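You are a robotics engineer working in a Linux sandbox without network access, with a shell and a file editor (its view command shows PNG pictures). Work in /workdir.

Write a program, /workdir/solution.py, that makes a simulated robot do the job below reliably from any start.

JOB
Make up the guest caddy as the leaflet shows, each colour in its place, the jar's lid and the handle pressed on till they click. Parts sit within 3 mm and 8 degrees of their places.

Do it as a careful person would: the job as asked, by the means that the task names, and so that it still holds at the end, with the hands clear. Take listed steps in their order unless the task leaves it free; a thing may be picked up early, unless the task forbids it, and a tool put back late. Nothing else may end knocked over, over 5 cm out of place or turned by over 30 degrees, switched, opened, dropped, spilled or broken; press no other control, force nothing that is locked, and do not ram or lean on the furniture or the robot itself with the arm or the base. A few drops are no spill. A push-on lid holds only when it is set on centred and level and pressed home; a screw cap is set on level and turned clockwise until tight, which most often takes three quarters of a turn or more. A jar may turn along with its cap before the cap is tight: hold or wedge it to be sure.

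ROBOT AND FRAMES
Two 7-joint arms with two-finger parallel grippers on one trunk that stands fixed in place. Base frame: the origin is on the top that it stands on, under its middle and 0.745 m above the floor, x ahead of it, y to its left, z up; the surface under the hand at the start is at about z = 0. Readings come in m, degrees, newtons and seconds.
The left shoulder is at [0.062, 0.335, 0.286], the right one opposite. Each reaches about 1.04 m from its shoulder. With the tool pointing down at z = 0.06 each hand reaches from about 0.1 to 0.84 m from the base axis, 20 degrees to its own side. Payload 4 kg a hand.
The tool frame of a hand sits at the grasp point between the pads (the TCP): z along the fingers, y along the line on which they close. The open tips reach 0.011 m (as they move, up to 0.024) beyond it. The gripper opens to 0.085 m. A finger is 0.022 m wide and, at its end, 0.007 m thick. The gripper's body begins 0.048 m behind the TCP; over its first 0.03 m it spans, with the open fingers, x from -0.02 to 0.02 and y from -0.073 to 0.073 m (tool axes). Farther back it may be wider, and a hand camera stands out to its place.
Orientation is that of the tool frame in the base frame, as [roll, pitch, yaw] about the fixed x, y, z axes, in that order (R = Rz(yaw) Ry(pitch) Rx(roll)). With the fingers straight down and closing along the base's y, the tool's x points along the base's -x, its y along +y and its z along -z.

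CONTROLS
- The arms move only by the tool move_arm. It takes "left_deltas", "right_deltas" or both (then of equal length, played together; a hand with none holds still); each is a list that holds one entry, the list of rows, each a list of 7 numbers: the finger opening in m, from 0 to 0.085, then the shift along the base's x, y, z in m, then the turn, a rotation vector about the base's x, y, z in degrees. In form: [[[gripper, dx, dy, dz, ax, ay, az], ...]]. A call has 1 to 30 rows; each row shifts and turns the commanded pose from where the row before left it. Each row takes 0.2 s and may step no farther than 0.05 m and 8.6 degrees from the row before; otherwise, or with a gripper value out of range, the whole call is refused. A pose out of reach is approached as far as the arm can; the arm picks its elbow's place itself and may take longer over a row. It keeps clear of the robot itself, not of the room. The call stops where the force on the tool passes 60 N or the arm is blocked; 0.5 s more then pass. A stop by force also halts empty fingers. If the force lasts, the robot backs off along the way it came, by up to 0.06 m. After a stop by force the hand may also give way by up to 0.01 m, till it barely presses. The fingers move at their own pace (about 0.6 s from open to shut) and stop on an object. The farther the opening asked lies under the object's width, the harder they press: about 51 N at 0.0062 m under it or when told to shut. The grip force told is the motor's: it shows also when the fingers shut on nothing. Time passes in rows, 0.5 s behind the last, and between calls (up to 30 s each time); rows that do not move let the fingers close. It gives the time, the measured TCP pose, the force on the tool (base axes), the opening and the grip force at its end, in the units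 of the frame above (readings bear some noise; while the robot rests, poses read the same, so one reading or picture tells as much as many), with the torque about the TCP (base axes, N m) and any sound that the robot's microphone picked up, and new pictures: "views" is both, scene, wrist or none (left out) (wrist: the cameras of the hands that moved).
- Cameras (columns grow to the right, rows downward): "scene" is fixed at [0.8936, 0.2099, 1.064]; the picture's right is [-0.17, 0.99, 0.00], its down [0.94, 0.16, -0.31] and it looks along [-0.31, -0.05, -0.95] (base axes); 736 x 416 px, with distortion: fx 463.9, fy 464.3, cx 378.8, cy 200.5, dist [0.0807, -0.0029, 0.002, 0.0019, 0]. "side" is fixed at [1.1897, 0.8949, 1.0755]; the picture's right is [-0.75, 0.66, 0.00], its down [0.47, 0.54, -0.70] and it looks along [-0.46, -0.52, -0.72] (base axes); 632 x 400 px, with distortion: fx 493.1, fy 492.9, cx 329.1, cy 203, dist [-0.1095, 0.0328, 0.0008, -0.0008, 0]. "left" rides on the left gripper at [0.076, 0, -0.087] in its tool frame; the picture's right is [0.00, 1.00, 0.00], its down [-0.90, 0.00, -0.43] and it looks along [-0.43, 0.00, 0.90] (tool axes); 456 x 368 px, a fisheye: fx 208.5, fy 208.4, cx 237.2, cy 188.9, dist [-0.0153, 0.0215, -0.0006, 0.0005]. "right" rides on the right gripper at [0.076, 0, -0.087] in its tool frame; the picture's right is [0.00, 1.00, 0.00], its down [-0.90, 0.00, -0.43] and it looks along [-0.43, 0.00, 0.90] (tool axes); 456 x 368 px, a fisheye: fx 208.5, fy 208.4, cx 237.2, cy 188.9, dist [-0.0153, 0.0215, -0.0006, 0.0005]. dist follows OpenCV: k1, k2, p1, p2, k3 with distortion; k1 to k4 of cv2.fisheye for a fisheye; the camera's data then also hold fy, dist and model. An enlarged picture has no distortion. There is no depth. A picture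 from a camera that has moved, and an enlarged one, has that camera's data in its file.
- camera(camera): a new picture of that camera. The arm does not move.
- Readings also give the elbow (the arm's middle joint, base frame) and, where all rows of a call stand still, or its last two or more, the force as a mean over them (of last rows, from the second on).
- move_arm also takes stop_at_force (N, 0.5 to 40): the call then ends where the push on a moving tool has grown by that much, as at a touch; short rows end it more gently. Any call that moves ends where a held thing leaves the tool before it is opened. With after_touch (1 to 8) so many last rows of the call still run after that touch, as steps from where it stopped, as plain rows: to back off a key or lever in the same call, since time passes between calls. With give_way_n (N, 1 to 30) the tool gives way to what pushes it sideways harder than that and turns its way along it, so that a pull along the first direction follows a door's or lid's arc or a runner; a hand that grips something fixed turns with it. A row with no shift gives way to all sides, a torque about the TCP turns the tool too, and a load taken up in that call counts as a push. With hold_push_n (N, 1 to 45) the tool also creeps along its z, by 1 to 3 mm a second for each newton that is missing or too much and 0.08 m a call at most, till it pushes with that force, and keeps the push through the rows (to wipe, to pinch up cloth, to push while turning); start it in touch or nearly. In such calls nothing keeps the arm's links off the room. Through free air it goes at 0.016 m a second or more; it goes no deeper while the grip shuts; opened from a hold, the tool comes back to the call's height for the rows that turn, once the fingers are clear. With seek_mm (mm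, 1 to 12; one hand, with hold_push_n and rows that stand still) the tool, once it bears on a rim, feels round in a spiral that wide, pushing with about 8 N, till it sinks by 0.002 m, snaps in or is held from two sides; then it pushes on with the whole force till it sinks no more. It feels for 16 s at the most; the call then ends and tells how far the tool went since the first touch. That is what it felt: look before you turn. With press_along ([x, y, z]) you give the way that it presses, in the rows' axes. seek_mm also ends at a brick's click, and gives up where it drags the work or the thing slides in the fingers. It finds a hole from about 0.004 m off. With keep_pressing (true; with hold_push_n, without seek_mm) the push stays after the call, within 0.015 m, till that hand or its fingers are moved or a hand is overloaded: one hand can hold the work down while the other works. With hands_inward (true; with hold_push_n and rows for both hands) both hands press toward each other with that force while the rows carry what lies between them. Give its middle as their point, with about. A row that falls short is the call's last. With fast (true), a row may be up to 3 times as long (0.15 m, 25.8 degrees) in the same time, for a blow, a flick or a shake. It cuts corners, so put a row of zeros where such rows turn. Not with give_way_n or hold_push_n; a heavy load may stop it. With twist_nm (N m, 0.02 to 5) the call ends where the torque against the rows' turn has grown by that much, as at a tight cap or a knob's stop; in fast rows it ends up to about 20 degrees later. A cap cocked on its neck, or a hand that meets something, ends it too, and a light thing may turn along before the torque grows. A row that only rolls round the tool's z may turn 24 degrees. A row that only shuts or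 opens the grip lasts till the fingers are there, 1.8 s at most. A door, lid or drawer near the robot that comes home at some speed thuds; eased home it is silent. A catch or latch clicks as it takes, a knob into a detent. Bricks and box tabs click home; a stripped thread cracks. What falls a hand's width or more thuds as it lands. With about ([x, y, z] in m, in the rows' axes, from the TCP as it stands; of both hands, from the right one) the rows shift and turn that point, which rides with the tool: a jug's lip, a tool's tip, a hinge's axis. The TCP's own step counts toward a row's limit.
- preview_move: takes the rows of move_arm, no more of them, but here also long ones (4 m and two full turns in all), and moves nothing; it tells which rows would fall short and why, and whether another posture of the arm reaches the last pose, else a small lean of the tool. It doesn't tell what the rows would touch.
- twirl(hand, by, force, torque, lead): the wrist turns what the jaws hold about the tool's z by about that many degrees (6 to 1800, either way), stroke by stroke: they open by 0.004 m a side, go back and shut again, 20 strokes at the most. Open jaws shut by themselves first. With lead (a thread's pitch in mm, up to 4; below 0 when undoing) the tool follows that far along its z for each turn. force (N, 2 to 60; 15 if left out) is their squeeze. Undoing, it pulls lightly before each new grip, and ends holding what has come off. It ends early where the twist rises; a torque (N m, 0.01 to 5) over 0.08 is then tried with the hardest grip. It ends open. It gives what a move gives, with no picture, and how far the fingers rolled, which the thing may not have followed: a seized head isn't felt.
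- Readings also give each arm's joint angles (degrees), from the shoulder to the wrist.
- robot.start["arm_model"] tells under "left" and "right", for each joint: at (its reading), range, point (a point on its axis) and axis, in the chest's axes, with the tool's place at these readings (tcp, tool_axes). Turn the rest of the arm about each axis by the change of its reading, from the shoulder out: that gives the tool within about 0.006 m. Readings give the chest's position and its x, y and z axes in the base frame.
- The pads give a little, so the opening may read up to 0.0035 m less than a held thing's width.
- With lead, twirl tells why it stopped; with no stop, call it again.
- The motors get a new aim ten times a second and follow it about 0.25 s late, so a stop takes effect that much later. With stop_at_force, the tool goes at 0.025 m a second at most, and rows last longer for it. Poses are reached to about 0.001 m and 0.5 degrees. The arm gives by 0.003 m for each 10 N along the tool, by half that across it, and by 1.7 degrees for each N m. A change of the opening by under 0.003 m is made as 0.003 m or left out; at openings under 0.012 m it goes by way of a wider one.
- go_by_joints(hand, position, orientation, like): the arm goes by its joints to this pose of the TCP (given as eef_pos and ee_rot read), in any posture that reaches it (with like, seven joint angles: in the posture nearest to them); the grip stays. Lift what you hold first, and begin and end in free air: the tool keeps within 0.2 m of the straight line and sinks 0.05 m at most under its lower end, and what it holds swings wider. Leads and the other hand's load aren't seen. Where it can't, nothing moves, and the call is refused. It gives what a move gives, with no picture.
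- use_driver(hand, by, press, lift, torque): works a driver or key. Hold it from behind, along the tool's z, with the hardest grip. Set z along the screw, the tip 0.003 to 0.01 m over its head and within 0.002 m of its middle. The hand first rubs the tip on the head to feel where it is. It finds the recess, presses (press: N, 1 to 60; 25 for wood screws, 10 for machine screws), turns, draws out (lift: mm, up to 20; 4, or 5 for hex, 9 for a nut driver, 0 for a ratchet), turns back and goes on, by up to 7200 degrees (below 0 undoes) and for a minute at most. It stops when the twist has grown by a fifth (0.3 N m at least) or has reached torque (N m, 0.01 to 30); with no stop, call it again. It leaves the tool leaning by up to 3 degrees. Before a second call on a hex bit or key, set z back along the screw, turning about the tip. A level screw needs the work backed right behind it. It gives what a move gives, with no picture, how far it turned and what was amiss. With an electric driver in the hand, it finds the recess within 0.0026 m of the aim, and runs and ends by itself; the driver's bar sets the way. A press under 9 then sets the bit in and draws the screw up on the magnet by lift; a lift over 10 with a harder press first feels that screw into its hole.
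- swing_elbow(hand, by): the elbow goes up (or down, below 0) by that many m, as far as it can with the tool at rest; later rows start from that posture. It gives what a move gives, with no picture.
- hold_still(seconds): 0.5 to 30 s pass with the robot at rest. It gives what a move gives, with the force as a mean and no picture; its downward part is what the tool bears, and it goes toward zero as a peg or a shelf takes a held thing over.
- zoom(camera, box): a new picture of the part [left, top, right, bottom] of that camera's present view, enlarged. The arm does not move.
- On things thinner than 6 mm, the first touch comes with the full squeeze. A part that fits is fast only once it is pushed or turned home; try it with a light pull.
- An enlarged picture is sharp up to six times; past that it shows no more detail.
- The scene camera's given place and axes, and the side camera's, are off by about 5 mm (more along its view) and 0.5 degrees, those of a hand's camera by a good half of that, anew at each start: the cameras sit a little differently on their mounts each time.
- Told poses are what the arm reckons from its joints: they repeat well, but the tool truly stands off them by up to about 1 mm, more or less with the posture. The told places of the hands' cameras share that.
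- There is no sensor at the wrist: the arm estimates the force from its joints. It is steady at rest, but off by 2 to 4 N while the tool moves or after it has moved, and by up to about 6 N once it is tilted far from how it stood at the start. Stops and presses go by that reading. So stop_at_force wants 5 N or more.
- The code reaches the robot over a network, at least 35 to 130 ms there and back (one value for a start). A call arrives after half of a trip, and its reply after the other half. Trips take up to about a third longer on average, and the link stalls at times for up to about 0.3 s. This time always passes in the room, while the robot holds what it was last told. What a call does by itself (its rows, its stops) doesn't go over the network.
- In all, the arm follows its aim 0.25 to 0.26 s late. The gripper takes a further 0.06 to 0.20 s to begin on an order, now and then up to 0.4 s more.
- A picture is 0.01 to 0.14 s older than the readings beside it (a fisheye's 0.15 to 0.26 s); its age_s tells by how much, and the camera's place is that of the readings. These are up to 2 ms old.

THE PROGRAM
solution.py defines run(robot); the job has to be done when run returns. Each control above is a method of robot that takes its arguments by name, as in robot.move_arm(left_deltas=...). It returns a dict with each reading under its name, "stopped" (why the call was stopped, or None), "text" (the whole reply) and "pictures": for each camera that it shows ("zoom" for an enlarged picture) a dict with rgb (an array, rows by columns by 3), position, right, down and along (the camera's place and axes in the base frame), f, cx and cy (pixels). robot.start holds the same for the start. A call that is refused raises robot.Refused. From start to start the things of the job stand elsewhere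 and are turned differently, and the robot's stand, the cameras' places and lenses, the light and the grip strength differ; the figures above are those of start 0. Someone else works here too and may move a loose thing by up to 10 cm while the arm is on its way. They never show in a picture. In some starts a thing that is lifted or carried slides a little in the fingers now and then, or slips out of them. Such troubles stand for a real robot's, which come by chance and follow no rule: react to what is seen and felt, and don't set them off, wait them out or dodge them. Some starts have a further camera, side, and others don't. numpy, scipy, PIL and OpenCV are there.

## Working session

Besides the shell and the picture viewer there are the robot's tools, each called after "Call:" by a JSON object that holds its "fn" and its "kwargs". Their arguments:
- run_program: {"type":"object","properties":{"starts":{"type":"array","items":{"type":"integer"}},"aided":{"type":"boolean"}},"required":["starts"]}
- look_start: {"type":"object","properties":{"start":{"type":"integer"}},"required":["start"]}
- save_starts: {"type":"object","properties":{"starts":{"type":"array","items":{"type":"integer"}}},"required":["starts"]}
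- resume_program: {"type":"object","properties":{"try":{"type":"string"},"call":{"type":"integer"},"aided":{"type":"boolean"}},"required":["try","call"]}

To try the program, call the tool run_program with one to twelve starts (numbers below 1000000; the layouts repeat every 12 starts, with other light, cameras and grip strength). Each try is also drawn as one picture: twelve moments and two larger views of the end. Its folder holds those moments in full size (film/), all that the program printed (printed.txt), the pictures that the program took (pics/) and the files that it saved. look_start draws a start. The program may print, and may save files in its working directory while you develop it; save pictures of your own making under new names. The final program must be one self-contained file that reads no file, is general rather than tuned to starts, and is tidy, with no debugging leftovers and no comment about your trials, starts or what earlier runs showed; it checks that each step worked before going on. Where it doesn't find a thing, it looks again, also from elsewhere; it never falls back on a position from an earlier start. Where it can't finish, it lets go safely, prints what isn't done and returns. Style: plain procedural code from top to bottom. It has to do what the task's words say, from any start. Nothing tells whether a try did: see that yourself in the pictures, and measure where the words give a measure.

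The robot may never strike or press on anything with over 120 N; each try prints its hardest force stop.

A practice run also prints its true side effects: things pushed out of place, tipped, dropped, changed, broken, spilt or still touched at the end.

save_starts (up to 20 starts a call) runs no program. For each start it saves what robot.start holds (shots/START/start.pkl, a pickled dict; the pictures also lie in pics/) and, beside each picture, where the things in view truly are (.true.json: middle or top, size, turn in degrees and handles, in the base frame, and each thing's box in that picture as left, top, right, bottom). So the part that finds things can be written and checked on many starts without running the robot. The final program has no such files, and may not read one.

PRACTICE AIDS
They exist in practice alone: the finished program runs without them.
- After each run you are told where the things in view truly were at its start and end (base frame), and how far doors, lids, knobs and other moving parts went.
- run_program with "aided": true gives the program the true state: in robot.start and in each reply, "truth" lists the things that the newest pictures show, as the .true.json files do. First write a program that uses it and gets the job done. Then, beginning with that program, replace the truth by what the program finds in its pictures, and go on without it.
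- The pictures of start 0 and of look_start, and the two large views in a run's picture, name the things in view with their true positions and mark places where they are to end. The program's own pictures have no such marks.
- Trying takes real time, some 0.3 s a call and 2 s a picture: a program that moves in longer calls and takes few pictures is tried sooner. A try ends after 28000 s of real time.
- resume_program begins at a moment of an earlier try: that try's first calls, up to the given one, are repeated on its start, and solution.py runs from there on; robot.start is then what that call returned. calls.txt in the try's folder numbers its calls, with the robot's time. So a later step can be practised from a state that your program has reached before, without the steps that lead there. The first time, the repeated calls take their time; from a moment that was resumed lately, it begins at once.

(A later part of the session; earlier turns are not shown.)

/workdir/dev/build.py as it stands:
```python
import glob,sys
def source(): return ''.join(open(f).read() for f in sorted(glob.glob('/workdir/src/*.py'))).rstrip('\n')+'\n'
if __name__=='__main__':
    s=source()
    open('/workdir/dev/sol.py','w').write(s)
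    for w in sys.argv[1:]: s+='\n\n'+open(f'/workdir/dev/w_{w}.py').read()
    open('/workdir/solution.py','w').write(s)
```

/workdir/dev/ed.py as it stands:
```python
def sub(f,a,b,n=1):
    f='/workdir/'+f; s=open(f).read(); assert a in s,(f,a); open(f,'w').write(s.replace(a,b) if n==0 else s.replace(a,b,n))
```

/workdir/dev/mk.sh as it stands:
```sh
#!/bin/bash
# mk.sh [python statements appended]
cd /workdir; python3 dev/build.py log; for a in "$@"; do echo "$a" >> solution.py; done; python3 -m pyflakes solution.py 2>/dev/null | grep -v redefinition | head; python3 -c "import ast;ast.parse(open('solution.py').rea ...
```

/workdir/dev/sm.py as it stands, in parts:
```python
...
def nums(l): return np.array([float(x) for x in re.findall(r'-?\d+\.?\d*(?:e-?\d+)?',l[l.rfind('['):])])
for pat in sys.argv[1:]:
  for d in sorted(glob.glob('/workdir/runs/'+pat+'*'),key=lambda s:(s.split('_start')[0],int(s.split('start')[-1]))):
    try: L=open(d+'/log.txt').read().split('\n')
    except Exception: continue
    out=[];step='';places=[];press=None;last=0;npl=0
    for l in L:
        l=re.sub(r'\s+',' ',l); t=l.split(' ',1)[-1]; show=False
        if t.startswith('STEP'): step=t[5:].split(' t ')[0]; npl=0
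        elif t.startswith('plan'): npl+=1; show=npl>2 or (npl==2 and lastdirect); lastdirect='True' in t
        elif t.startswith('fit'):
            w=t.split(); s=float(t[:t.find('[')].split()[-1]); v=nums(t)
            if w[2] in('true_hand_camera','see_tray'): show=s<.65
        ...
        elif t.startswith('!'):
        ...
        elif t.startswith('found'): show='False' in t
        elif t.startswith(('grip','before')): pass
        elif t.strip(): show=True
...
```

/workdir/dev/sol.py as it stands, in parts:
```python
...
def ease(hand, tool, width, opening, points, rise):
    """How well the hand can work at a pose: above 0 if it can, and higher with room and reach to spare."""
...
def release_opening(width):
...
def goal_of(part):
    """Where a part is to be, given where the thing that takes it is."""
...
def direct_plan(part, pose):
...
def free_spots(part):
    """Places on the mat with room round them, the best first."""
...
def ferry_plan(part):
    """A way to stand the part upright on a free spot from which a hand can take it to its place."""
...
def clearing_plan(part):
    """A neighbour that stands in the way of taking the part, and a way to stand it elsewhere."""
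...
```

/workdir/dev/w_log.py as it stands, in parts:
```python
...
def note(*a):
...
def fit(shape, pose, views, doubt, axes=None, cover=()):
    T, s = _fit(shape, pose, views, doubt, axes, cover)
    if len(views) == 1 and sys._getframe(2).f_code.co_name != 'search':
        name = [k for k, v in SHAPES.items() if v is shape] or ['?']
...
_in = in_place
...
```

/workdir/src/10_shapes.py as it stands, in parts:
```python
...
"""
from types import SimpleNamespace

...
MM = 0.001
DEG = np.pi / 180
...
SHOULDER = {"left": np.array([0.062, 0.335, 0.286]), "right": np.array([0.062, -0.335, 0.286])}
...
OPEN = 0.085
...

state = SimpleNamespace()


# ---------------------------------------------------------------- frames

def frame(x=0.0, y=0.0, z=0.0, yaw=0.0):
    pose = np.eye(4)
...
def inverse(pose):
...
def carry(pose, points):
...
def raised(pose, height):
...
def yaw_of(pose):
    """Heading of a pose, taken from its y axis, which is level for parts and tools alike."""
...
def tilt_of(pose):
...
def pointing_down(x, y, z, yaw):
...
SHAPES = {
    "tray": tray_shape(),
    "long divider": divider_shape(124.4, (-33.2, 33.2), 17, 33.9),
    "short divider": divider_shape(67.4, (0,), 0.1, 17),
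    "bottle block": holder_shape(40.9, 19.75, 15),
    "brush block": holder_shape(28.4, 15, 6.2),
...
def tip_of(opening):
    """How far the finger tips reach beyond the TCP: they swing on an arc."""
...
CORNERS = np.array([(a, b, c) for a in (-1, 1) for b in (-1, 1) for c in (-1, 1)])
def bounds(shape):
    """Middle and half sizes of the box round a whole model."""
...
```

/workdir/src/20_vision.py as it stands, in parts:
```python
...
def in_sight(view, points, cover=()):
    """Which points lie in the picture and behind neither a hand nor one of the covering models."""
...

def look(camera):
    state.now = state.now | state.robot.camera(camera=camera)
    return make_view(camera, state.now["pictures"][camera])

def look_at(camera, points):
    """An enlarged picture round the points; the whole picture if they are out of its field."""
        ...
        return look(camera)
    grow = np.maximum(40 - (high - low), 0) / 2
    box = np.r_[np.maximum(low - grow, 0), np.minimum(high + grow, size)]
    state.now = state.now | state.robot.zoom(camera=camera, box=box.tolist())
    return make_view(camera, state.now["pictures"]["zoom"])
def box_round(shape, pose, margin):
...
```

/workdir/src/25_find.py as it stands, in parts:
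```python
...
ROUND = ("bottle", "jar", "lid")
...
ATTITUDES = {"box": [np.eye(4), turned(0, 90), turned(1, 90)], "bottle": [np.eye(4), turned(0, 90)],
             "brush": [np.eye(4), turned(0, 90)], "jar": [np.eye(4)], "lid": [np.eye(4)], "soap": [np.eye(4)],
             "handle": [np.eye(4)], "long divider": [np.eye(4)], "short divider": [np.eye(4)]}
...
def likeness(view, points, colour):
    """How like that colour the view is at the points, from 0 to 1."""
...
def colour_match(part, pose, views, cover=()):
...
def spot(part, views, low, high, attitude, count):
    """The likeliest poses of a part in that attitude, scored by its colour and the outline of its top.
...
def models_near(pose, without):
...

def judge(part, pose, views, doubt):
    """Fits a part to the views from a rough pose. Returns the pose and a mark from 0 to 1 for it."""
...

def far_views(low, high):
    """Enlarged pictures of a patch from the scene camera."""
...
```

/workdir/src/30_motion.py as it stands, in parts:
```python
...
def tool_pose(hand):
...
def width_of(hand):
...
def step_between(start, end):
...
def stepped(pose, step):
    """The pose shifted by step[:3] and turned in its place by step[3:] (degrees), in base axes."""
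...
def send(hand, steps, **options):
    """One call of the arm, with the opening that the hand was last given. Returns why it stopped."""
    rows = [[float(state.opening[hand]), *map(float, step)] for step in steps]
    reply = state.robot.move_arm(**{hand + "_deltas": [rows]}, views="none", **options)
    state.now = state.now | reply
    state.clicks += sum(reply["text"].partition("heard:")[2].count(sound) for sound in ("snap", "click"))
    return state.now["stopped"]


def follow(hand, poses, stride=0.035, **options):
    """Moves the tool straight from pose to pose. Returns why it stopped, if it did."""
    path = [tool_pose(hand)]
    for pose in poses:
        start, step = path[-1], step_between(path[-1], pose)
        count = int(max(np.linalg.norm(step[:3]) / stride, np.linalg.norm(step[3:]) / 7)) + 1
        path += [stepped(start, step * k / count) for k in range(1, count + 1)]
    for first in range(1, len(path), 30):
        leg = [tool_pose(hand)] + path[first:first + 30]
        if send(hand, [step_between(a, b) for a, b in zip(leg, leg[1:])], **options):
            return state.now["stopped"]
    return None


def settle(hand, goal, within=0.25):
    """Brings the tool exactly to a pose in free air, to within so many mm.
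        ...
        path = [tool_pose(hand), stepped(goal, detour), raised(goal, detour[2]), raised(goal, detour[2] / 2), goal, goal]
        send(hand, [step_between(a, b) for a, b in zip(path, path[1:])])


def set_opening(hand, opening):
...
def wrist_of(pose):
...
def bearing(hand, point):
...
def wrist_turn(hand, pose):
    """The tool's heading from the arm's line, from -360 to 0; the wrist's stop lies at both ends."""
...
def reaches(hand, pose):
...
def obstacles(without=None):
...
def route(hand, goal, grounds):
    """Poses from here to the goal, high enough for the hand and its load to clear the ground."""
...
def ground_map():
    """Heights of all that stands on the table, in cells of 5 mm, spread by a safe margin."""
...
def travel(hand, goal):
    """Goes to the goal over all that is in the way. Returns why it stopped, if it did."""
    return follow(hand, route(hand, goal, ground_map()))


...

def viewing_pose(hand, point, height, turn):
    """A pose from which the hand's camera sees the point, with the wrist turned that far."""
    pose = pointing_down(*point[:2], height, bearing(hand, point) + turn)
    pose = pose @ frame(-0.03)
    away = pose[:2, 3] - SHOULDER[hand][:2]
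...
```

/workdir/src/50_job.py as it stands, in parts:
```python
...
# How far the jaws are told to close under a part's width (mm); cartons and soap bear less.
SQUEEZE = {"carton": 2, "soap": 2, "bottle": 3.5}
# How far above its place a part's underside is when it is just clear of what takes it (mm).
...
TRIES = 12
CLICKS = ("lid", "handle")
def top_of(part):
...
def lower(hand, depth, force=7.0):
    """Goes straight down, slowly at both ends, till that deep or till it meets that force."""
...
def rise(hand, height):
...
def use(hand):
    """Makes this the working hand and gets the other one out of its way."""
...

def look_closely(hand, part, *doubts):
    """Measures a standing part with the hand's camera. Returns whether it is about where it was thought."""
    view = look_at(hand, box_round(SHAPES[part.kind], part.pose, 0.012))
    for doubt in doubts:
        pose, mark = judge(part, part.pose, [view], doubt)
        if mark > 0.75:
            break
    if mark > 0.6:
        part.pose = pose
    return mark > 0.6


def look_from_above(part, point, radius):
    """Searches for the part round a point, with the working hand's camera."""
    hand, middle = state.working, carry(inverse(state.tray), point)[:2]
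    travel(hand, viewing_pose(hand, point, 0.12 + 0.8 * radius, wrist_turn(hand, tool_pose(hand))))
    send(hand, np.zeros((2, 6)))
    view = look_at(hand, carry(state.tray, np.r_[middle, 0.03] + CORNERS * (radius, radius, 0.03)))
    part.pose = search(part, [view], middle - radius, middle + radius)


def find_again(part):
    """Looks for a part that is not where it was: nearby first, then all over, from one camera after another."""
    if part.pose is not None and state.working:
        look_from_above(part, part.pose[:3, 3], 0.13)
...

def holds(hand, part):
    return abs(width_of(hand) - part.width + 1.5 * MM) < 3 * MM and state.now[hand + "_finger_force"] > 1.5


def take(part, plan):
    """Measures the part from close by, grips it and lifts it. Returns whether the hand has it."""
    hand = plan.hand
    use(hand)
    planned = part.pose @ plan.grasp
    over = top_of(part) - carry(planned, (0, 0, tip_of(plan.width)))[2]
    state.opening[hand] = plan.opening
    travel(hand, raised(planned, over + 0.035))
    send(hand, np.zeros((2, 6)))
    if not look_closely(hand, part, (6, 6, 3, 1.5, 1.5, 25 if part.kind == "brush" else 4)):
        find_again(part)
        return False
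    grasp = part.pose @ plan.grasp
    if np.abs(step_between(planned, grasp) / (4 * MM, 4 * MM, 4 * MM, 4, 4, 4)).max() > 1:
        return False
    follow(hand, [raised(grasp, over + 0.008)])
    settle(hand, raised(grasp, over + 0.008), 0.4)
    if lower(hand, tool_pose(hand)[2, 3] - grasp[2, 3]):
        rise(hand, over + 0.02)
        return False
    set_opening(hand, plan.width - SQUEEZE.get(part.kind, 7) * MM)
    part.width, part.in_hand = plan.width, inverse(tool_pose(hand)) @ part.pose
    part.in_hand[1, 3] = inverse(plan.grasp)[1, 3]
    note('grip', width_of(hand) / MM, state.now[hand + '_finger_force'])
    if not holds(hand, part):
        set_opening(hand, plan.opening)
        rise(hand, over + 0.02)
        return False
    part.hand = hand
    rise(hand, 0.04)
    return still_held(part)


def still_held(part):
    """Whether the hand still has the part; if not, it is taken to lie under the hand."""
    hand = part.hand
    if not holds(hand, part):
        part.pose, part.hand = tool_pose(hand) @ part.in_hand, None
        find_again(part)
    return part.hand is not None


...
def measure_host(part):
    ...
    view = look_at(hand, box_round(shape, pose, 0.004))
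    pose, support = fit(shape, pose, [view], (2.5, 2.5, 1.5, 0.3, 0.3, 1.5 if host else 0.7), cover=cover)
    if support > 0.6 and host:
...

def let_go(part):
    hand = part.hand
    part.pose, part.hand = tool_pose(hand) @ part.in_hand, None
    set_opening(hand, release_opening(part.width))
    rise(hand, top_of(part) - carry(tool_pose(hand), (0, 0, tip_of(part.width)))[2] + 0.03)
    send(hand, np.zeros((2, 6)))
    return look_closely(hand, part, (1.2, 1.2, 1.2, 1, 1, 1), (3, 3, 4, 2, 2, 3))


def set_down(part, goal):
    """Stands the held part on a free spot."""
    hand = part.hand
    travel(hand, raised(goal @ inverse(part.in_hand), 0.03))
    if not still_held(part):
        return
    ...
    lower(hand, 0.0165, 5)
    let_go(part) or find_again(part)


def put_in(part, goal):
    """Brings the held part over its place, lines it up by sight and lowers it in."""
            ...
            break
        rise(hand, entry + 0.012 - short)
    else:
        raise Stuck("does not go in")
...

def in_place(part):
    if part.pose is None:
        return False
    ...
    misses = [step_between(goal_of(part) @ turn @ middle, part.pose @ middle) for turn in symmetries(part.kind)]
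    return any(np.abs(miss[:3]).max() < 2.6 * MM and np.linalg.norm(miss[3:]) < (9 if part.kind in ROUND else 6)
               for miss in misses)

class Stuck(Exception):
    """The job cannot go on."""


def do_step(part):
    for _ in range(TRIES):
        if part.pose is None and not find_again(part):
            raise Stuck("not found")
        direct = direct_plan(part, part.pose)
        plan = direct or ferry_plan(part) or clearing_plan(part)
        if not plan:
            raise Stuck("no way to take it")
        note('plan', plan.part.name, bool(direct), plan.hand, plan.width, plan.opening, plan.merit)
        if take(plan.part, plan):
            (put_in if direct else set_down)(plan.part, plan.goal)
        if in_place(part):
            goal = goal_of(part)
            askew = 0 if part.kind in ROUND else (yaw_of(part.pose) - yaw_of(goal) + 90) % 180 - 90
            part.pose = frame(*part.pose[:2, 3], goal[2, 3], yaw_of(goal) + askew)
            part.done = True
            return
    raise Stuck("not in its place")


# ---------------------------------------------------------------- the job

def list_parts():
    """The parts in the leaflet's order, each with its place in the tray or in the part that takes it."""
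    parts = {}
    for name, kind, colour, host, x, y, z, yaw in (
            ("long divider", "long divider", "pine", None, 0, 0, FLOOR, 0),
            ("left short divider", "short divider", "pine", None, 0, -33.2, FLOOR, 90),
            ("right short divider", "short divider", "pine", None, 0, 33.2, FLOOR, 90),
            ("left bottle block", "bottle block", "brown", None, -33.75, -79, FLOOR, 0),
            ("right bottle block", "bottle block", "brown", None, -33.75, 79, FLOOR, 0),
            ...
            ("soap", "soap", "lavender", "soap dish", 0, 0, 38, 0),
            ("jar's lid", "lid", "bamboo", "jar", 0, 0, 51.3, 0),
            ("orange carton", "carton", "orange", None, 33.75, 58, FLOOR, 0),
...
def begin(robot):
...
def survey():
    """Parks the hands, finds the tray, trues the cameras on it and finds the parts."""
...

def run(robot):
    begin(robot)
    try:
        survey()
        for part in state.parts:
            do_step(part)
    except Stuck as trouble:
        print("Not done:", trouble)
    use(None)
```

```bash
cd /workdir; cp -r src dev/src_bak2; cd dev; python3 - <<'E'
from ed import sub
# central call, zoom limit
sub('src/20_vision.py','''def look(camera):
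    state.now = state.now | state.robot.camera(camera=camera)
''','''def ask(control, **arguments):
    """Calls one of the robot's controls. Keeps its readings and counts the clicks that it heard."""
    reply = getattr(state.robot, control)(**arguments)
    state.now = state.now | reply
    state.clicks += any(sound in reply["text"].partition("heard:")[2] for sound in ("snap", "click"))


def look(camera):
    ask("camera", camera=camera)
''')
sub('src/20_vision.py','''    grow = np.maximum(40 - (high - low), 0) / 2''','''    grow = np.maximum(size.max() / 6 - (high - low), 0) / 2''')
sub('src/20_vision.py','''    state.now = state.now | state.robot.zoom(camera=camera, box=box.tolist())''','''    ask("zoom", camera=camera, box=box.tolist())''')
sub('src/30_motion.py','''    reply = state.robot.move_arm(**{hand + "_deltas": [rows]}, views="none", **options)
    state.now = state.now | reply
    state.clicks += sum(reply["text"].partition("heard:")[2].count(sound) for sound in ("snap", "click"))
''','''    ask("move_arm", **{hand + "_deltas": [rows]}, views="none", **options)
''')
sub('src/30_motion.py','''def follow(hand, poses, stride=0.035, **options):
    """Moves the tool straight from pose to pose. Returns why it stopped, if it did."""
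    path = [tool_pose(hand)]
    for pose in poses:
        start, step = path[-1], step_between(path[-1], pose)
        count = int(max(np.linalg.norm(step[:3]) / stride, np.linalg.norm(step[3:]) / 7)) + 1
        path += [stepped(start, step * k / count) for k in range(1, count + 1)]
    for first in range(1, len(path), 30):
        leg = [tool_pose(hand)] + path[first:first + 30]
        if send(hand, [step_between(a, b) for a, b in zip(leg, leg[1:])], **options):
            return state.now["stopped"]
    return None
''','''def lift_elbow(hand):
    """Swings the elbow back up when it has sagged to the side, where the arm could brush the leaflet."""
    elbow, axis = state.now[hand + "_elbow"] - SHOULDER[hand], wrist_of(tool_pose(hand)) - SHOULDER[hand]
    axis /= np.linalg.norm(axis)
    out = elbow - (elbow @ axis) * axis
    sag = np.linalg.norm(out) * np.hypot(*axis[:2]) - out[2]
    if sag > 0.012:
        was = tool_pose(hand)
        ask("swing_elbow", hand=hand, by=float(sag))
        note('    swing', sag, state.now[hand + "_elbow"][2] - SHOULDER[hand][2] - elbow[2], step_between(was, tool_pose(hand)) / (MM, MM, MM, 1, 1, 1), state.now[hand + "_joint angles"][2])


def spaced(poses):
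    """The steps from pose to pose, cut to what the arm takes in one row."""
    steps = []
    for step in map(step_between, poses, poses[1:]):
        count = int(max(np.linalg.norm(step[:3]) / 0.035, np.linalg.norm(step[3:]) / 7)) + 1
        steps += [step / count] * count
    return steps


def follow(hand, poses):
    """Moves the tool through free air, straight from pose to pose. Returns why it stopped, if it did."""
    path = list(accumulate(spaced([tool_pose(hand), *poses]), stepped, initial=tool_pose(hand)))
    for leg in np.array_split(path[1:], len(path) // 18 + 1):
        if send(hand, spaced([tool_pose(hand), *leg])):
            return state.now["stopped"]
        lift_elbow(hand)
    return None
''')
sub('src/30_motion.py','''        send(hand, [step_between(a, b) for a, b in zip(path, path[1:])])
''','''        if send(hand, spaced(path)):
            return
''')
sub('src/30_motion.py','''    """Goes to the goal over all that is in the way. Returns why it stopped, if it did."""
    return follow(hand, route(hand, goal, ground_map()))
''','''    """Goes to the goal over all that is in the way, and higher after a stop. Ends early if the load is lost."""
    for extra in (0, 0.04, 0.08):
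        stop = follow(hand, route(hand, goal, ground_map() + extra))
        if not stop or "left the tool" in stop:
            return
    raise Stuck("the arm is blocked")
''')
sub('src/10_shapes.py','from types import','from itertools import accumulate\nfrom types import')
sub('src/10_shapes.py','state = SimpleNamespace()\n','''state = SimpleNamespace()


class Stuck(Exception):
    """The job cannot go on."""
''')
sub('src/50_job.py','''class Stuck(Exception):
    """The job cannot go on."""


''','')
# brush heading and enlarged tests
s=open('/workdir/src/25_find.py').read()
a=s.index('def judge('); b=s.index('def far_views(')
s=s[:a]+'''def bristle_match(part, pose, views):
    """How well the views show the coloured head and the white bristles where that pose has them."""
    head, bristles = SHAPES["brush"][1:]
    spread, match = np.random.default_rng(0).uniform(-0.8, 0.8, (80, 3)), 0.0
    for view in views:
        for piece, other, own in ((head, bristles, 1), (bristles, head, -1)):
            points = carry(pose, piece[1] + spread * piece[2])
            points = points[in_sight(view, points, [([other], pose)])]
            if len(points) > 5:
                match += own * likeness(view, points[None], part.colour).mean()
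                match -= own * likeness(view, points[None], "white").mean()
    return match


def judge(part, pose, views, doubt):
    """Fits a part to the views from a rough pose. Returns the pose and a mark from 0 to 1 for it."""
    cover = models_near(pose, part)
    doubt = np.array(doubt, float)
    if part.kind in ROUND and tilt_of(pose) < 20:
        doubt[5] = 0
    pose, support = fit(SHAPES[part.kind], pose, views, doubt, cover=cover)
    if part.kind == "brush":
        spin = max(range(0, 360, 20), key=lambda spin: bristle_match(part, pose @ frame(yaw=spin), views))
        if 30 < spin < 330:
            pose = pose @ frame(yaw=spin)
            pose, support = fit(SHAPES["brush"], pose, views, (3, 3, 3, 1, 1, 25), pose @ frame(z=0.07), cover)
    return pose, support * min(1, colour_match(part, pose, views, cover) / 0.22)


def search(part, views, low, high):
    """Looks for a part in a patch, first upright, then tipped over. Returns its pose or None.

    Each likely pose is tested in an enlarged picture from the camera of the last view.
    """
    doubt, best = (6, 6, 3, 0, 0, 6), (0.62, None)
    for attitude in ATTITUDES.get(part.kind, ATTITUDES["box"]):
        for rough, score in spot(part, views, low, high, attitude, 4):
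            pose, mark = judge(part, rough, views, doubt)
            if mark > 0.45:
                view = look_at(views[-1].camera, box_round(SHAPES[part.kind], pose, 0.015))
                pose, sure = judge(part, pose, [view], (4, 4, 4, 2, 2, 25 if part.kind == "brush" else 4))
                note('    search', part.name, score, mark, sure, step_between(np.eye(4), inverse(state.tray) @ pose) / (MM, MM, MM, 1, 1, 1))
                best = max(best, (sure + score / 4 - 0.1, pose), key=lambda entry: entry[0])
            if best[0] > 0.88:
                return best[1]
    return best[1]


'''+s[b:]
open('/workdir/src/25_find.py','w').write(s)

s=open('/workdir/src/50_job.py').read()
def cut(s,a,b,new):
    i=s.index(a); j=s.index(b,i+1) if b else len(s); return s[:i]+new+s[j:]
s=s.replace('"carton": 2, "soap"','"carton": 1.45, "soap"')
s=cut(s,'def look_closely(','def find_again(','''def look_closely(hand, part, *doubts):
    """Measures a standing part with the hand's camera. Returns whether it is about where it was thought."""
    view = look_at(hand, box_round(SHAPES[part.kind], part.pose, 0.012))
    best, needed = None, 0.6
    for doubt in doubts:
        if needed < 0.9:
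            pose, mark = judge(part, part.pose, [view], doubt)
            if mark > needed:
                best, needed = pose, mark + 0.08
    part.pose = part.pose if best is None else best
    return best is not None


def look_from_above(part, point, radius):
    """Searches for the part round a point, with the working hand's camera."""
    hand, middle = state.working, carry(inverse(state.tray), point)[:2]
    state.opening[hand] = OPEN
    travel(hand, viewing_pose(hand, point, 0.12 + 0.8 * radius, wrist_turn(hand, tool_pose(hand)), 0.06))
    send(hand, np.zeros((2, 6)))
    view = look_at(hand, carry(state.tray, np.r_[middle, 0.03] + CORNERS * (radius, radius, 0.03)))
    part.pose = search(part, [view], middle - radius, middle + radius)


''')
s=cut(s,'def holds(','def still_held(','''def holds(hand, part):
    firm = 0.8 if part.kind == "carton" else 3
    return abs(width_of(hand) - part.width + 1.5 * MM) < 3 * MM and state.now[hand + "_finger_force"] > firm


def close_on(hand, part):
    """Shuts the jaws on the part. A carton is only just squeezed, and more only if it is not felt."""
    for more in np.arange(0, 3.1, 0.5) if part.kind == "carton" else [0]:
        if more:
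            set_opening(hand, part.width + 4 * MM)
        set_opening(hand, part.width - (SQUEEZE.get(part.kind, 7) + more) * MM)
        note('grip', width_of(hand) / MM, state.now[hand + '_finger_force'])
        if holds(hand, part):
            return True
    return False


def take(part, plan):
    """Measures the part from close by, grips it and lifts it. Returns whether the hand has it."""
    hand = plan.hand
    use(hand)
    planned = part.pose @ plan.grasp
    over = top_of(part) - carry(planned, (0, 0, tip_of(plan.width)))[2]
    state.opening[hand] = plan.opening
    travel(hand, raised(planned, over + 0.035))
    send(hand, np.zeros((2, 6)))
    if not look_closely(hand, part, (6, 6, 3, 1.5, 1.5, 25 if part.kind == "brush" else 4), (25, 25, 4, 3, 3, 20)):
        find_again(part)
        return False
    grasp = part.pose @ plan.grasp
    if np.abs(step_between(planned, grasp) / (4 * MM, 4 * MM, 4 * MM, 4, 4, 4)).max() > 1:
        return False
    follow(hand, [raised(grasp, over + 0.008)])
    settle(hand, raised(grasp, over + 0.008), 0.4)
    stop = lower(hand, tool_pose(hand)[2, 3] - grasp[2, 3])
    part.width, part.in_hand = plan.width, inverse(tool_pose(hand)) @ part.pose
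    part.in_hand[1, 3] = inverse(plan.grasp)[1, 3]
    if stop or not close_on(hand, part):
        set_opening(hand, plan.opening)
        rise(hand, over + 0.02)
        find_again(part)
        return False
    part.hand, part.done = hand, False
    rise(hand, 0.04)
    return still_held(part)


''')
s=s.replace('''        part.pose, part.hand = tool_pose(hand) @ part.in_hand, None
        find_again(part)
    return part.hand''','''        part.pose, part.hand = tool_pose(hand) @ part.in_hand, None
        note('LOST', part.name, step_between(np.eye(4), inverse(state.tray) @ part.pose) / (MM, MM, MM, 1, 1, 1))
        find_again(part)
    return part.hand''')
s=s.replace('(2.5, 2.5, 1.5, 0.3, 0.3, 1.5 if host else 0.7)','(3.5, 3.5, 1.5, 0.3, 0.3, 1.5 if host else 0.7)')
s=s.replace('''    let_go(part) or find_again(part)


def put_in''','''    let_go(part)


def put_aside(part):
    """Stands the held part on the best free spot that its hand reaches."""
    for place in free_spots(part):
        for yaw in range(0, 360, 30):
            goal = frame(*place, yaw_of(tool_pose(part.hand) @ part.in_hand) + yaw)
            if ease(part.hand, goal @ inverse(part.in_hand), part.width, release_opening(part.width), obstacles(), 0.06) > 0:
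                return set_down(part, goal)
    raise Stuck("there is no room to put it down")


def put_in''')
s=s.replace('''    return look_closely(hand, part, (1.2, 1.2, 1.2, 1, 1, 1), (3, 3, 4, 2, 2, 3))
''','''    if not look_closely(hand, part, (1.2, 1.2, 1.2, 1, 1, 1), (4, 4, 5, 3, 3, 4)):
        find_again(part)
''')
s=cut(s,'''            break
        rise(hand, entry + 0.012 - short)''','def in_place(','''            return let_go(part)
        rise(hand, entry + 0.012 - short)
    put_aside(part)


def press_home(part, clicks):
    """Presses on the part's middle with shut fingers, harder and harder, till a further click is heard.

    The arm yields outward as it pushes, so each step takes that back, and it leaves the way it came.
    """
    hand = state.working
    set_opening(hand, 0)
    top = carry(part.pose, (0, 0, sum(bounds(SHAPES[part.kind]))[2]))
    tool = pointing_down(*top[:2], top[2] + tip_of(0), yaw_of(tool_pose(hand)))
    follow(hand, [raised(tool, 0.008)])
    settle(hand, raised(tool, 0.008), 0.5)
    idle = np.array(state.now[hand + "_force"])
    lower(hand, 0.012, 5)
    outward = np.array([np.cos(bearing(hand, top) * DEG), np.sin(bearing(hand, top) * DEG)])
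    steps = []
    while len(steps) < 20:
        force = state.now[hand + "_force"] - idle
        note('press', force, step_between(tool, tool_pose(hand)) / (MM, MM, MM, 1, 1, 1), state.clicks - clicks)
        if force[2] > 50 or state.clicks > clicks and force[2] > 8:
            break
        back = top[:2] - tool_pose(hand)[:2, 3] + 0.15 * MM * force[:2] - 0.8 * MM * outward
        steps.append(np.r_[np.clip(back, -2.5 * MM, 2.5 * MM), -2.2 * MM, 0, 0, 0])
        if send(hand, [steps[-1], np.zeros(6)]):
            break
    for step in steps[::-1]:
        send(hand, [-step])
        note('  ease', state.now[hand + "_force"] - idle, step_between(tool, tool_pose(hand)) / (MM, MM, MM, 1, 1, 1))
    rise(hand, 0.025)
    set_opening(hand, OPEN)
    look_closely(hand, part, (3, 3, 4, 2, 2, 1))


''')
s=cut(s,'def do_step(','# -------------------------------------------','''def do_step(part):
    """Puts one part in its place; where it takes that, by way of a free spot or after clearing a neighbour."""
    for _ in range(TRIES):
        if part.pose is None and not find_again(part):
            raise Stuck("not found")
        direct = direct_plan(part, part.pose)
        plan = direct or ferry_plan(part) or clearing_plan(part)
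        if not plan:
            raise Stuck("no way to take it")
        note('plan', plan.part.name, bool(direct), plan.hand, plan.width, plan.opening, plan.merit)
        clicks = state.clicks
        if take(plan.part, plan):
            clicks = state.clicks
            (put_in if direct else set_down)(plan.part, plan.goal)
        if part.kind in CLICKS and in_place(part, 8):
            press_home(part, clicks)
            if state.clicks > clicks:
                part.done = True
                in_place(part)
                return
        elif in_place(part):
            goal = goal_of(part)
            askew = 0 if part.kind in ROUND else (yaw_of(part.pose) - yaw_of(goal) + 90) % 180 - 90
            part.pose = frame(*part.pose[:2, 3], goal[2, 3], yaw_of(goal) + askew)
            part.done = True
            return
    raise Stuck("not in its place")


''')
s=s.replace('def in_place(part):\n','def in_place(part, proud=2.6):\n    """Whether the part was seen at its place, standing at most so many mm too high."""\n')
s=s.replace('np.abs(miss[:3]).max() < 2.6 * MM and','(np.abs(miss[:3]) < np.array([2.6, 2.6, proud]) * MM).all() and')
s=s.replace('"jar", 0, 0, 51.3, 0','"jar", 0, 0, 52.3, 0')
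s=cut(s,'def run(robot):',None,'''def run(robot):
    begin(robot)
    try:
        survey()
        for part in state.parts:
            do_step(part)
    except (Stuck, robot.Refused) as trouble:
        print("Stopped:", trouble)
        print("Not done:", ", ".join(part.name for part in state.parts if not part.done))
    use(None)
''')
open('/workdir/src/50_job.py','w').write(s)
sub('src/30_motion.py','''def viewing_pose(hand, point, height, turn):''','''def viewing_pose(hand, point, height, turn, ahead=0.03):''')
sub('src/30_motion.py','pose @ frame(-0.03)','pose @ frame(-ahead)')
sub('dev/w_log.py','''def in_place(part):
    r = _in(part)''','''def in_place(part, *a):
    r = _in(part, *a)''')
sub('dev/w_log.py',"""len(views) == 1 and sys._getframe(2).f_code.co_name != 'search':""","""len(views) == 1 and (sys._getframe(2).f_code.co_name != 'search' or state.working):""")
E
cd ..; dev/mk.sh
```

```text
(no output)
```

```bash
cd /workdir; dev/mk.sh "STOP=2"
```

```text
(no output)
```

Call:
{"fn": "run_program", "kwargs": {"starts": [6]}}

```text
start 6: the program ran to its end; ended at 229 s after 128 calls; force stops 0; side effects: none; picture: runs/018_start6/film.png
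truly, at the start (base frame, m): long divider middle [0.55, -0.041, 0.029], turned 45.0 degrees; short divider middle [0.325, -0.177, 0.029], turned 45.0 degrees; short divider middle [0.686, 0.184, 0.029], turned 45.0 degrees; bottle block middle [0.242, -0.023, 0.034], turned 45.0 degrees; bottle block middle [0.532, 0.267, 0.034], turned 45.0 degrees; toothbrush block middle [0.171, -0.093, 0.034], turned 45.0 degrees; soap dish middle [0.295, -0.09, 0.034], turned 45.0 degrees; lavender soap middle [0.378, -0.209, 0.023], turned 45.0 degrees; travel shampoo bottle middle [0.161, -0.168, 0.054], turned 1.0 degrees; travel conditioner bottle middle [0.73, 0.327, 0.054], turned -147.0 degrees; travel body wash bottle middle [0.318, -0.236, 0.054], turned 119.0 degrees; travel lotion bottle middle [0.231, -0.127, 0.054], turned 11.0 degrees; travel toothbrush middle [0.624, 0.372, 0.076], turned 45.0 degrees; travel toothbrush middle [0.693, 0.371, 0.076], turned 45.0 degrees; bath cap carton middle [0.593, 0.329, 0.047], turned 45.0 degrees; nail kit carton middle [0.694, 0.12, 0.047], turned -46.0 degrees
truly, at the end (base frame, m): long divider middle [0.463, 0.046, 0.035], turned 45.0 degrees; short divider middle [0.44, 0.023, 0.035], turned -45.0 degrees; short divider middle [0.686, 0.184, 0.029], turned 45.0 degrees; bottle block middle [0.242, -0.023, 0.034], turned 45.0 degrees; bottle block middle [0.532, 0.267, 0.034], turned 45.0 degrees; toothbrush block middle [0.171, -0.093, 0.034], turned 45.0 degrees; soap dish middle [0.295, -0.09, 0.034], turned 45.0 degrees; lavender soap middle [0.378, -0.209, 0.023], turned 45.0 degrees; travel shampoo bottle middle [0.16, -0.168, 0.054], turned 1.0 degrees; travel conditioner bottle middle [0.73, 0.327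, 0.054], turned -147.0 degrees; travel body wash bottle middle [0.318, -0.236, 0.054], turned 119.0 degrees; travel lotion bottle middle [0.23, -0.127, 0.054], turned 11.0 degrees; travel toothbrush middle [0.624, 0.372, 0.076], turned 45.0 degrees; travel toothbrush middle [0.693, 0.371, 0.076], turned 45.0 degrees; bath cap carton middle [0.593, 0.329, 0.047], turned 45.0 degrees; nail kit carton middle [0.694, 0.12, 0.047], turned -46.0 degrees
Stopped: stop
Not done: right short divider, left bottle block, right bottle block, toothbrush block, soap dish, green bottle, yellow bottle, blue bottle, pink bottle, teal toothbrush, red toothbrush, jar, soap, jar's lid, orange carton, white carton, handle
```

```bash
cd /workdir; grep -v "fit .*true_hand" runs/018_start6/log.txt | cut -c1-150 | sed 's/  */ /g'
```

```text
[2] swing 0.0166 0.0122 [ 0.3 -0.3 0. 0.1 -0. -0. ] 40.6
[5] swing 0.1091 0.0 [0.1 0. 0. 0. 0. 0. ] -100.2
[7] fit 1 see_tray tray 0.98 [ 3.88 -6.85 -13.28 0.45 0.05 0.33]
[9] swing 0.1005 0.0958 [-0.5 -0.6 0.2 0. 0.1 -0.1] -34.8
[11] swing 0.014 0.0109 [ 0. -0.3 -0.2 0.1 -0. 0. ] -14.4
[23] swing 0.0164 0.0089 [-0.4 -0.1 -0.6 -0.07 0.07 0.1 ] 23.7
[25] swing 0.0143 0.0111 [ 0.3 0. 0.2 -0.1 0. 0.1] 17.3
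[39] swing 0.0162 0.0133 [ 0. -0.2 0.2 0. 0. 0. ] -20.1
[43] swing 0.0137 0.01 [ 0.1 0.1 0. -0. 0. 0.1] -19.2
[45] swing 0.0128 0.01 [ 0.1 0.2 0.2 -0.1 -0.01 0.1 ] -16.4
[52] fit 26 see_tray tray 0.98 [ 6.03 6.91 -13.3 0.48 0.01 0.28]
[56] search handle 1.0834 0.8472 0.9076 [-124.01 1.26 -0.31 -0. 0.2 -0.02]
[56] found handle [-124.01 1.26 -0.31]
[57] search long divider 0.8677 0.9649 0.9661 [123.55 0.72 -0.11 0.02 -0.16 0.02]
[57] found long divider [123.55 0.72 -0.11]
[58] search left short divider 1.0927 0.9878 0.9878 [ 60.3 256.52 -0.25 0.06 -0.05 0.02]
[58] found left short divider [ 60.3 256.52 -0.25]
[59] search right short divider 1.0334 0.9795 0.9797 [ 60.29 -255.43 -0.18 0.06 -0.15 0.03]
[59] found right short divider [ 60.29 -255.43 -0.18]
[60] search left bottle block 0.784 0.9125 0.8944 [-108.49 206.39 -0.09 0.25 0.12 -0.34]
[60] found left bottle block [-108.49 206.39 -0.09]
[61] search right bottle block 0.683 0.9624 0.9054 [-108.32 -205.33 -0.45 -0.07 0.01 0.01]
[61] found right bottle block [-108.32 -205.33 -0.45]
[62] search toothbrush block 0.8928 0.9717 0.8931 [-108.3 -305.37 0.08 -0.19 -0.29 0.02]
[62] found toothbrush block [-108.3 -305.37 0.08]
[63] search soap dish 1.0792 0.875 0.9244 [ -23.05 -215.22 -0.52 -0.07 -0.14 0.31]
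[63] found soap dish [ -23.05 -215.22 -0.52]
[64] search green bottle 0.5525 0.9832 0.9676 [ -62.87 -366.46 -0.37 -0.22 -0.3 -0. ]
[64] found green bottle [ -62.87 -366.46 -0.37]
[65] search yellow bottle 0.8757 0.9272 0.8947 [ -9.89 389.03 -0.4 0.03 -0.03 0. ]
[65] found yellow bottle [ -9.89 389.03 -0.4 ]
[66] search blue bottle 0.6298 0.9969 0.9549 [ 97.73 -303.62 -0.62 -0.03 -0.13 0. ]
[66] found blue bottle [ 97.73 -303.62 -0.62]
[67] search pink bottle 0.7608 0.9651 0.9694 [ -41.98 -288.11 -0.38 -0.11 -0.19 0. ]
[67] found pink bottle [ -41.98 -288.11 -0.38]
[68] search teal toothbrush 0.1976 0.6051 0.938 [-120.34 345.8 0.01 0.06 0.05 0.4 ]
[68] found teal toothbrush [-120.34 345.8 0.01]
[69] search red toothbrush 0.3558 0.9697 1.0 [-70.27 393.96 0.02 -0.04 0.01 -1.14]
[69] found red toothbrush [-70.27 393.96 0.02]
[70] search jar 0.6212 0.8344 0.9778 [-37.69 309.62 -1.3 0.04 -0.43 0. ]
[70] found jar [-37.69 309.62 -1.3 ]
[71] search soap 0.819 0.816 0.875 [ 120.88 -240.8 -0.71 0.19 0.07 0.84]
[71] found soap [ 120.88 -240.8 -0.71]
[72] search jar's lid 1.3046 0.9849 0.8758 [136.58 332.72 0.02 -0.01 -0.1 0. ]
[72] found jar's lid [136.58 332.72 0.02]
[73] search orange carton 0.9212 1.0 1.0 [-108.53 293.29 -0.05 -0.14 0. 0.02]
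[73] found orange carton [-108.53 293.29 -0.05]
[74] search white carton 1.0216 0.9123 0.9692 [111.65 217.23 -0.35 -0.1 -0.15 88.74]
[74] found white carton [111.65 217.23 -0.35]
[74] STEP long divider t 102.1 real 122
[74] plan long divider True right 0.006 0.019 15.3154
[78] fit 27 take long divider 0.99 [-1.06 -1.33 -0.08 -0.07 -0.02 -0.02]
[85] grip 6.1 37.7
[89] fit 28 measure_in_hand long divider 0.97 [-0.09 -0.27 0.18 0.02 0.09 -0.11]
[90] fit 29 measure_host tray 0.97 [-0.57 -1.63 0.27 -0.02 0. -0.03]
[96] put long divider short 0.2586 off [ 0.99 0.01 0.26 0.51 -0.29 0.03] [-0.5, -0.1, 3.6]
[100] fit 30 let_go long divider 0.96 [-0.46 -0.07 0.06 -0.03 0.15 -0.04]
[100] PLACE long divider True [ 0.14 1. 0.33 0.53 0.3 -0.02]
[100] STEP left short divider t 177.5 real 173
[100] plan left short divider True right 0.006 0.019 14.1265
[103] fit 31 take short divider 1.0 [-1.75 -0.21 0.04 0.1 0.81 -0.16]
[109] grip 6.1 37.5
[113] swing 0.0155 0.0098 [0.2 0.1 0.6 0. 0. 0. ] 19.4
[115] fit 32 measure_in_hand short divider 0.98 [-0.09 0.15 -0.08 -0.14 -0.02 0.02]
[116] fit 33 measure_host tray 0.91 [0.06 0.43 0.23 0.01 0.02 0. ]
[122] put left short divider short 0.0927 off [ 0.39 0.11 0.09 -0.24 -0.28 -0.13] [-1.1, -1.4, 5.0]
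[126] fit 34 let_go short divider 0.99 [-0.09 0.21 0.07 -0.04 0.02 -0.04]
[126] PLACE left short divider True [ 0.35 0.62 0.04 -0.55 0.03 179.83]
[128] END real 224
```

```bash
cd /workdir; dev/mk.sh; python3 - <<'E'
import sys; sys.path.insert(0,'dev')
from ed import sub
sub('dev/sm.py',"        elif t.startswith(('grip','before')): pass","""        elif t.startswith('grip'): show='carton' in step and not 1.5<float(t.split()[-1])<7
        elif t.startswith('swing'): show=float(t.split()[1])-float(t.split()[2])>.03 and step!=''
        elif t.startswith('search'): show=step!='' or float(t[:t.find('[')].split()[-1])<.75
        elif t.startswith(('ease','before')): pass""")
E
```

```text
(no output)
```

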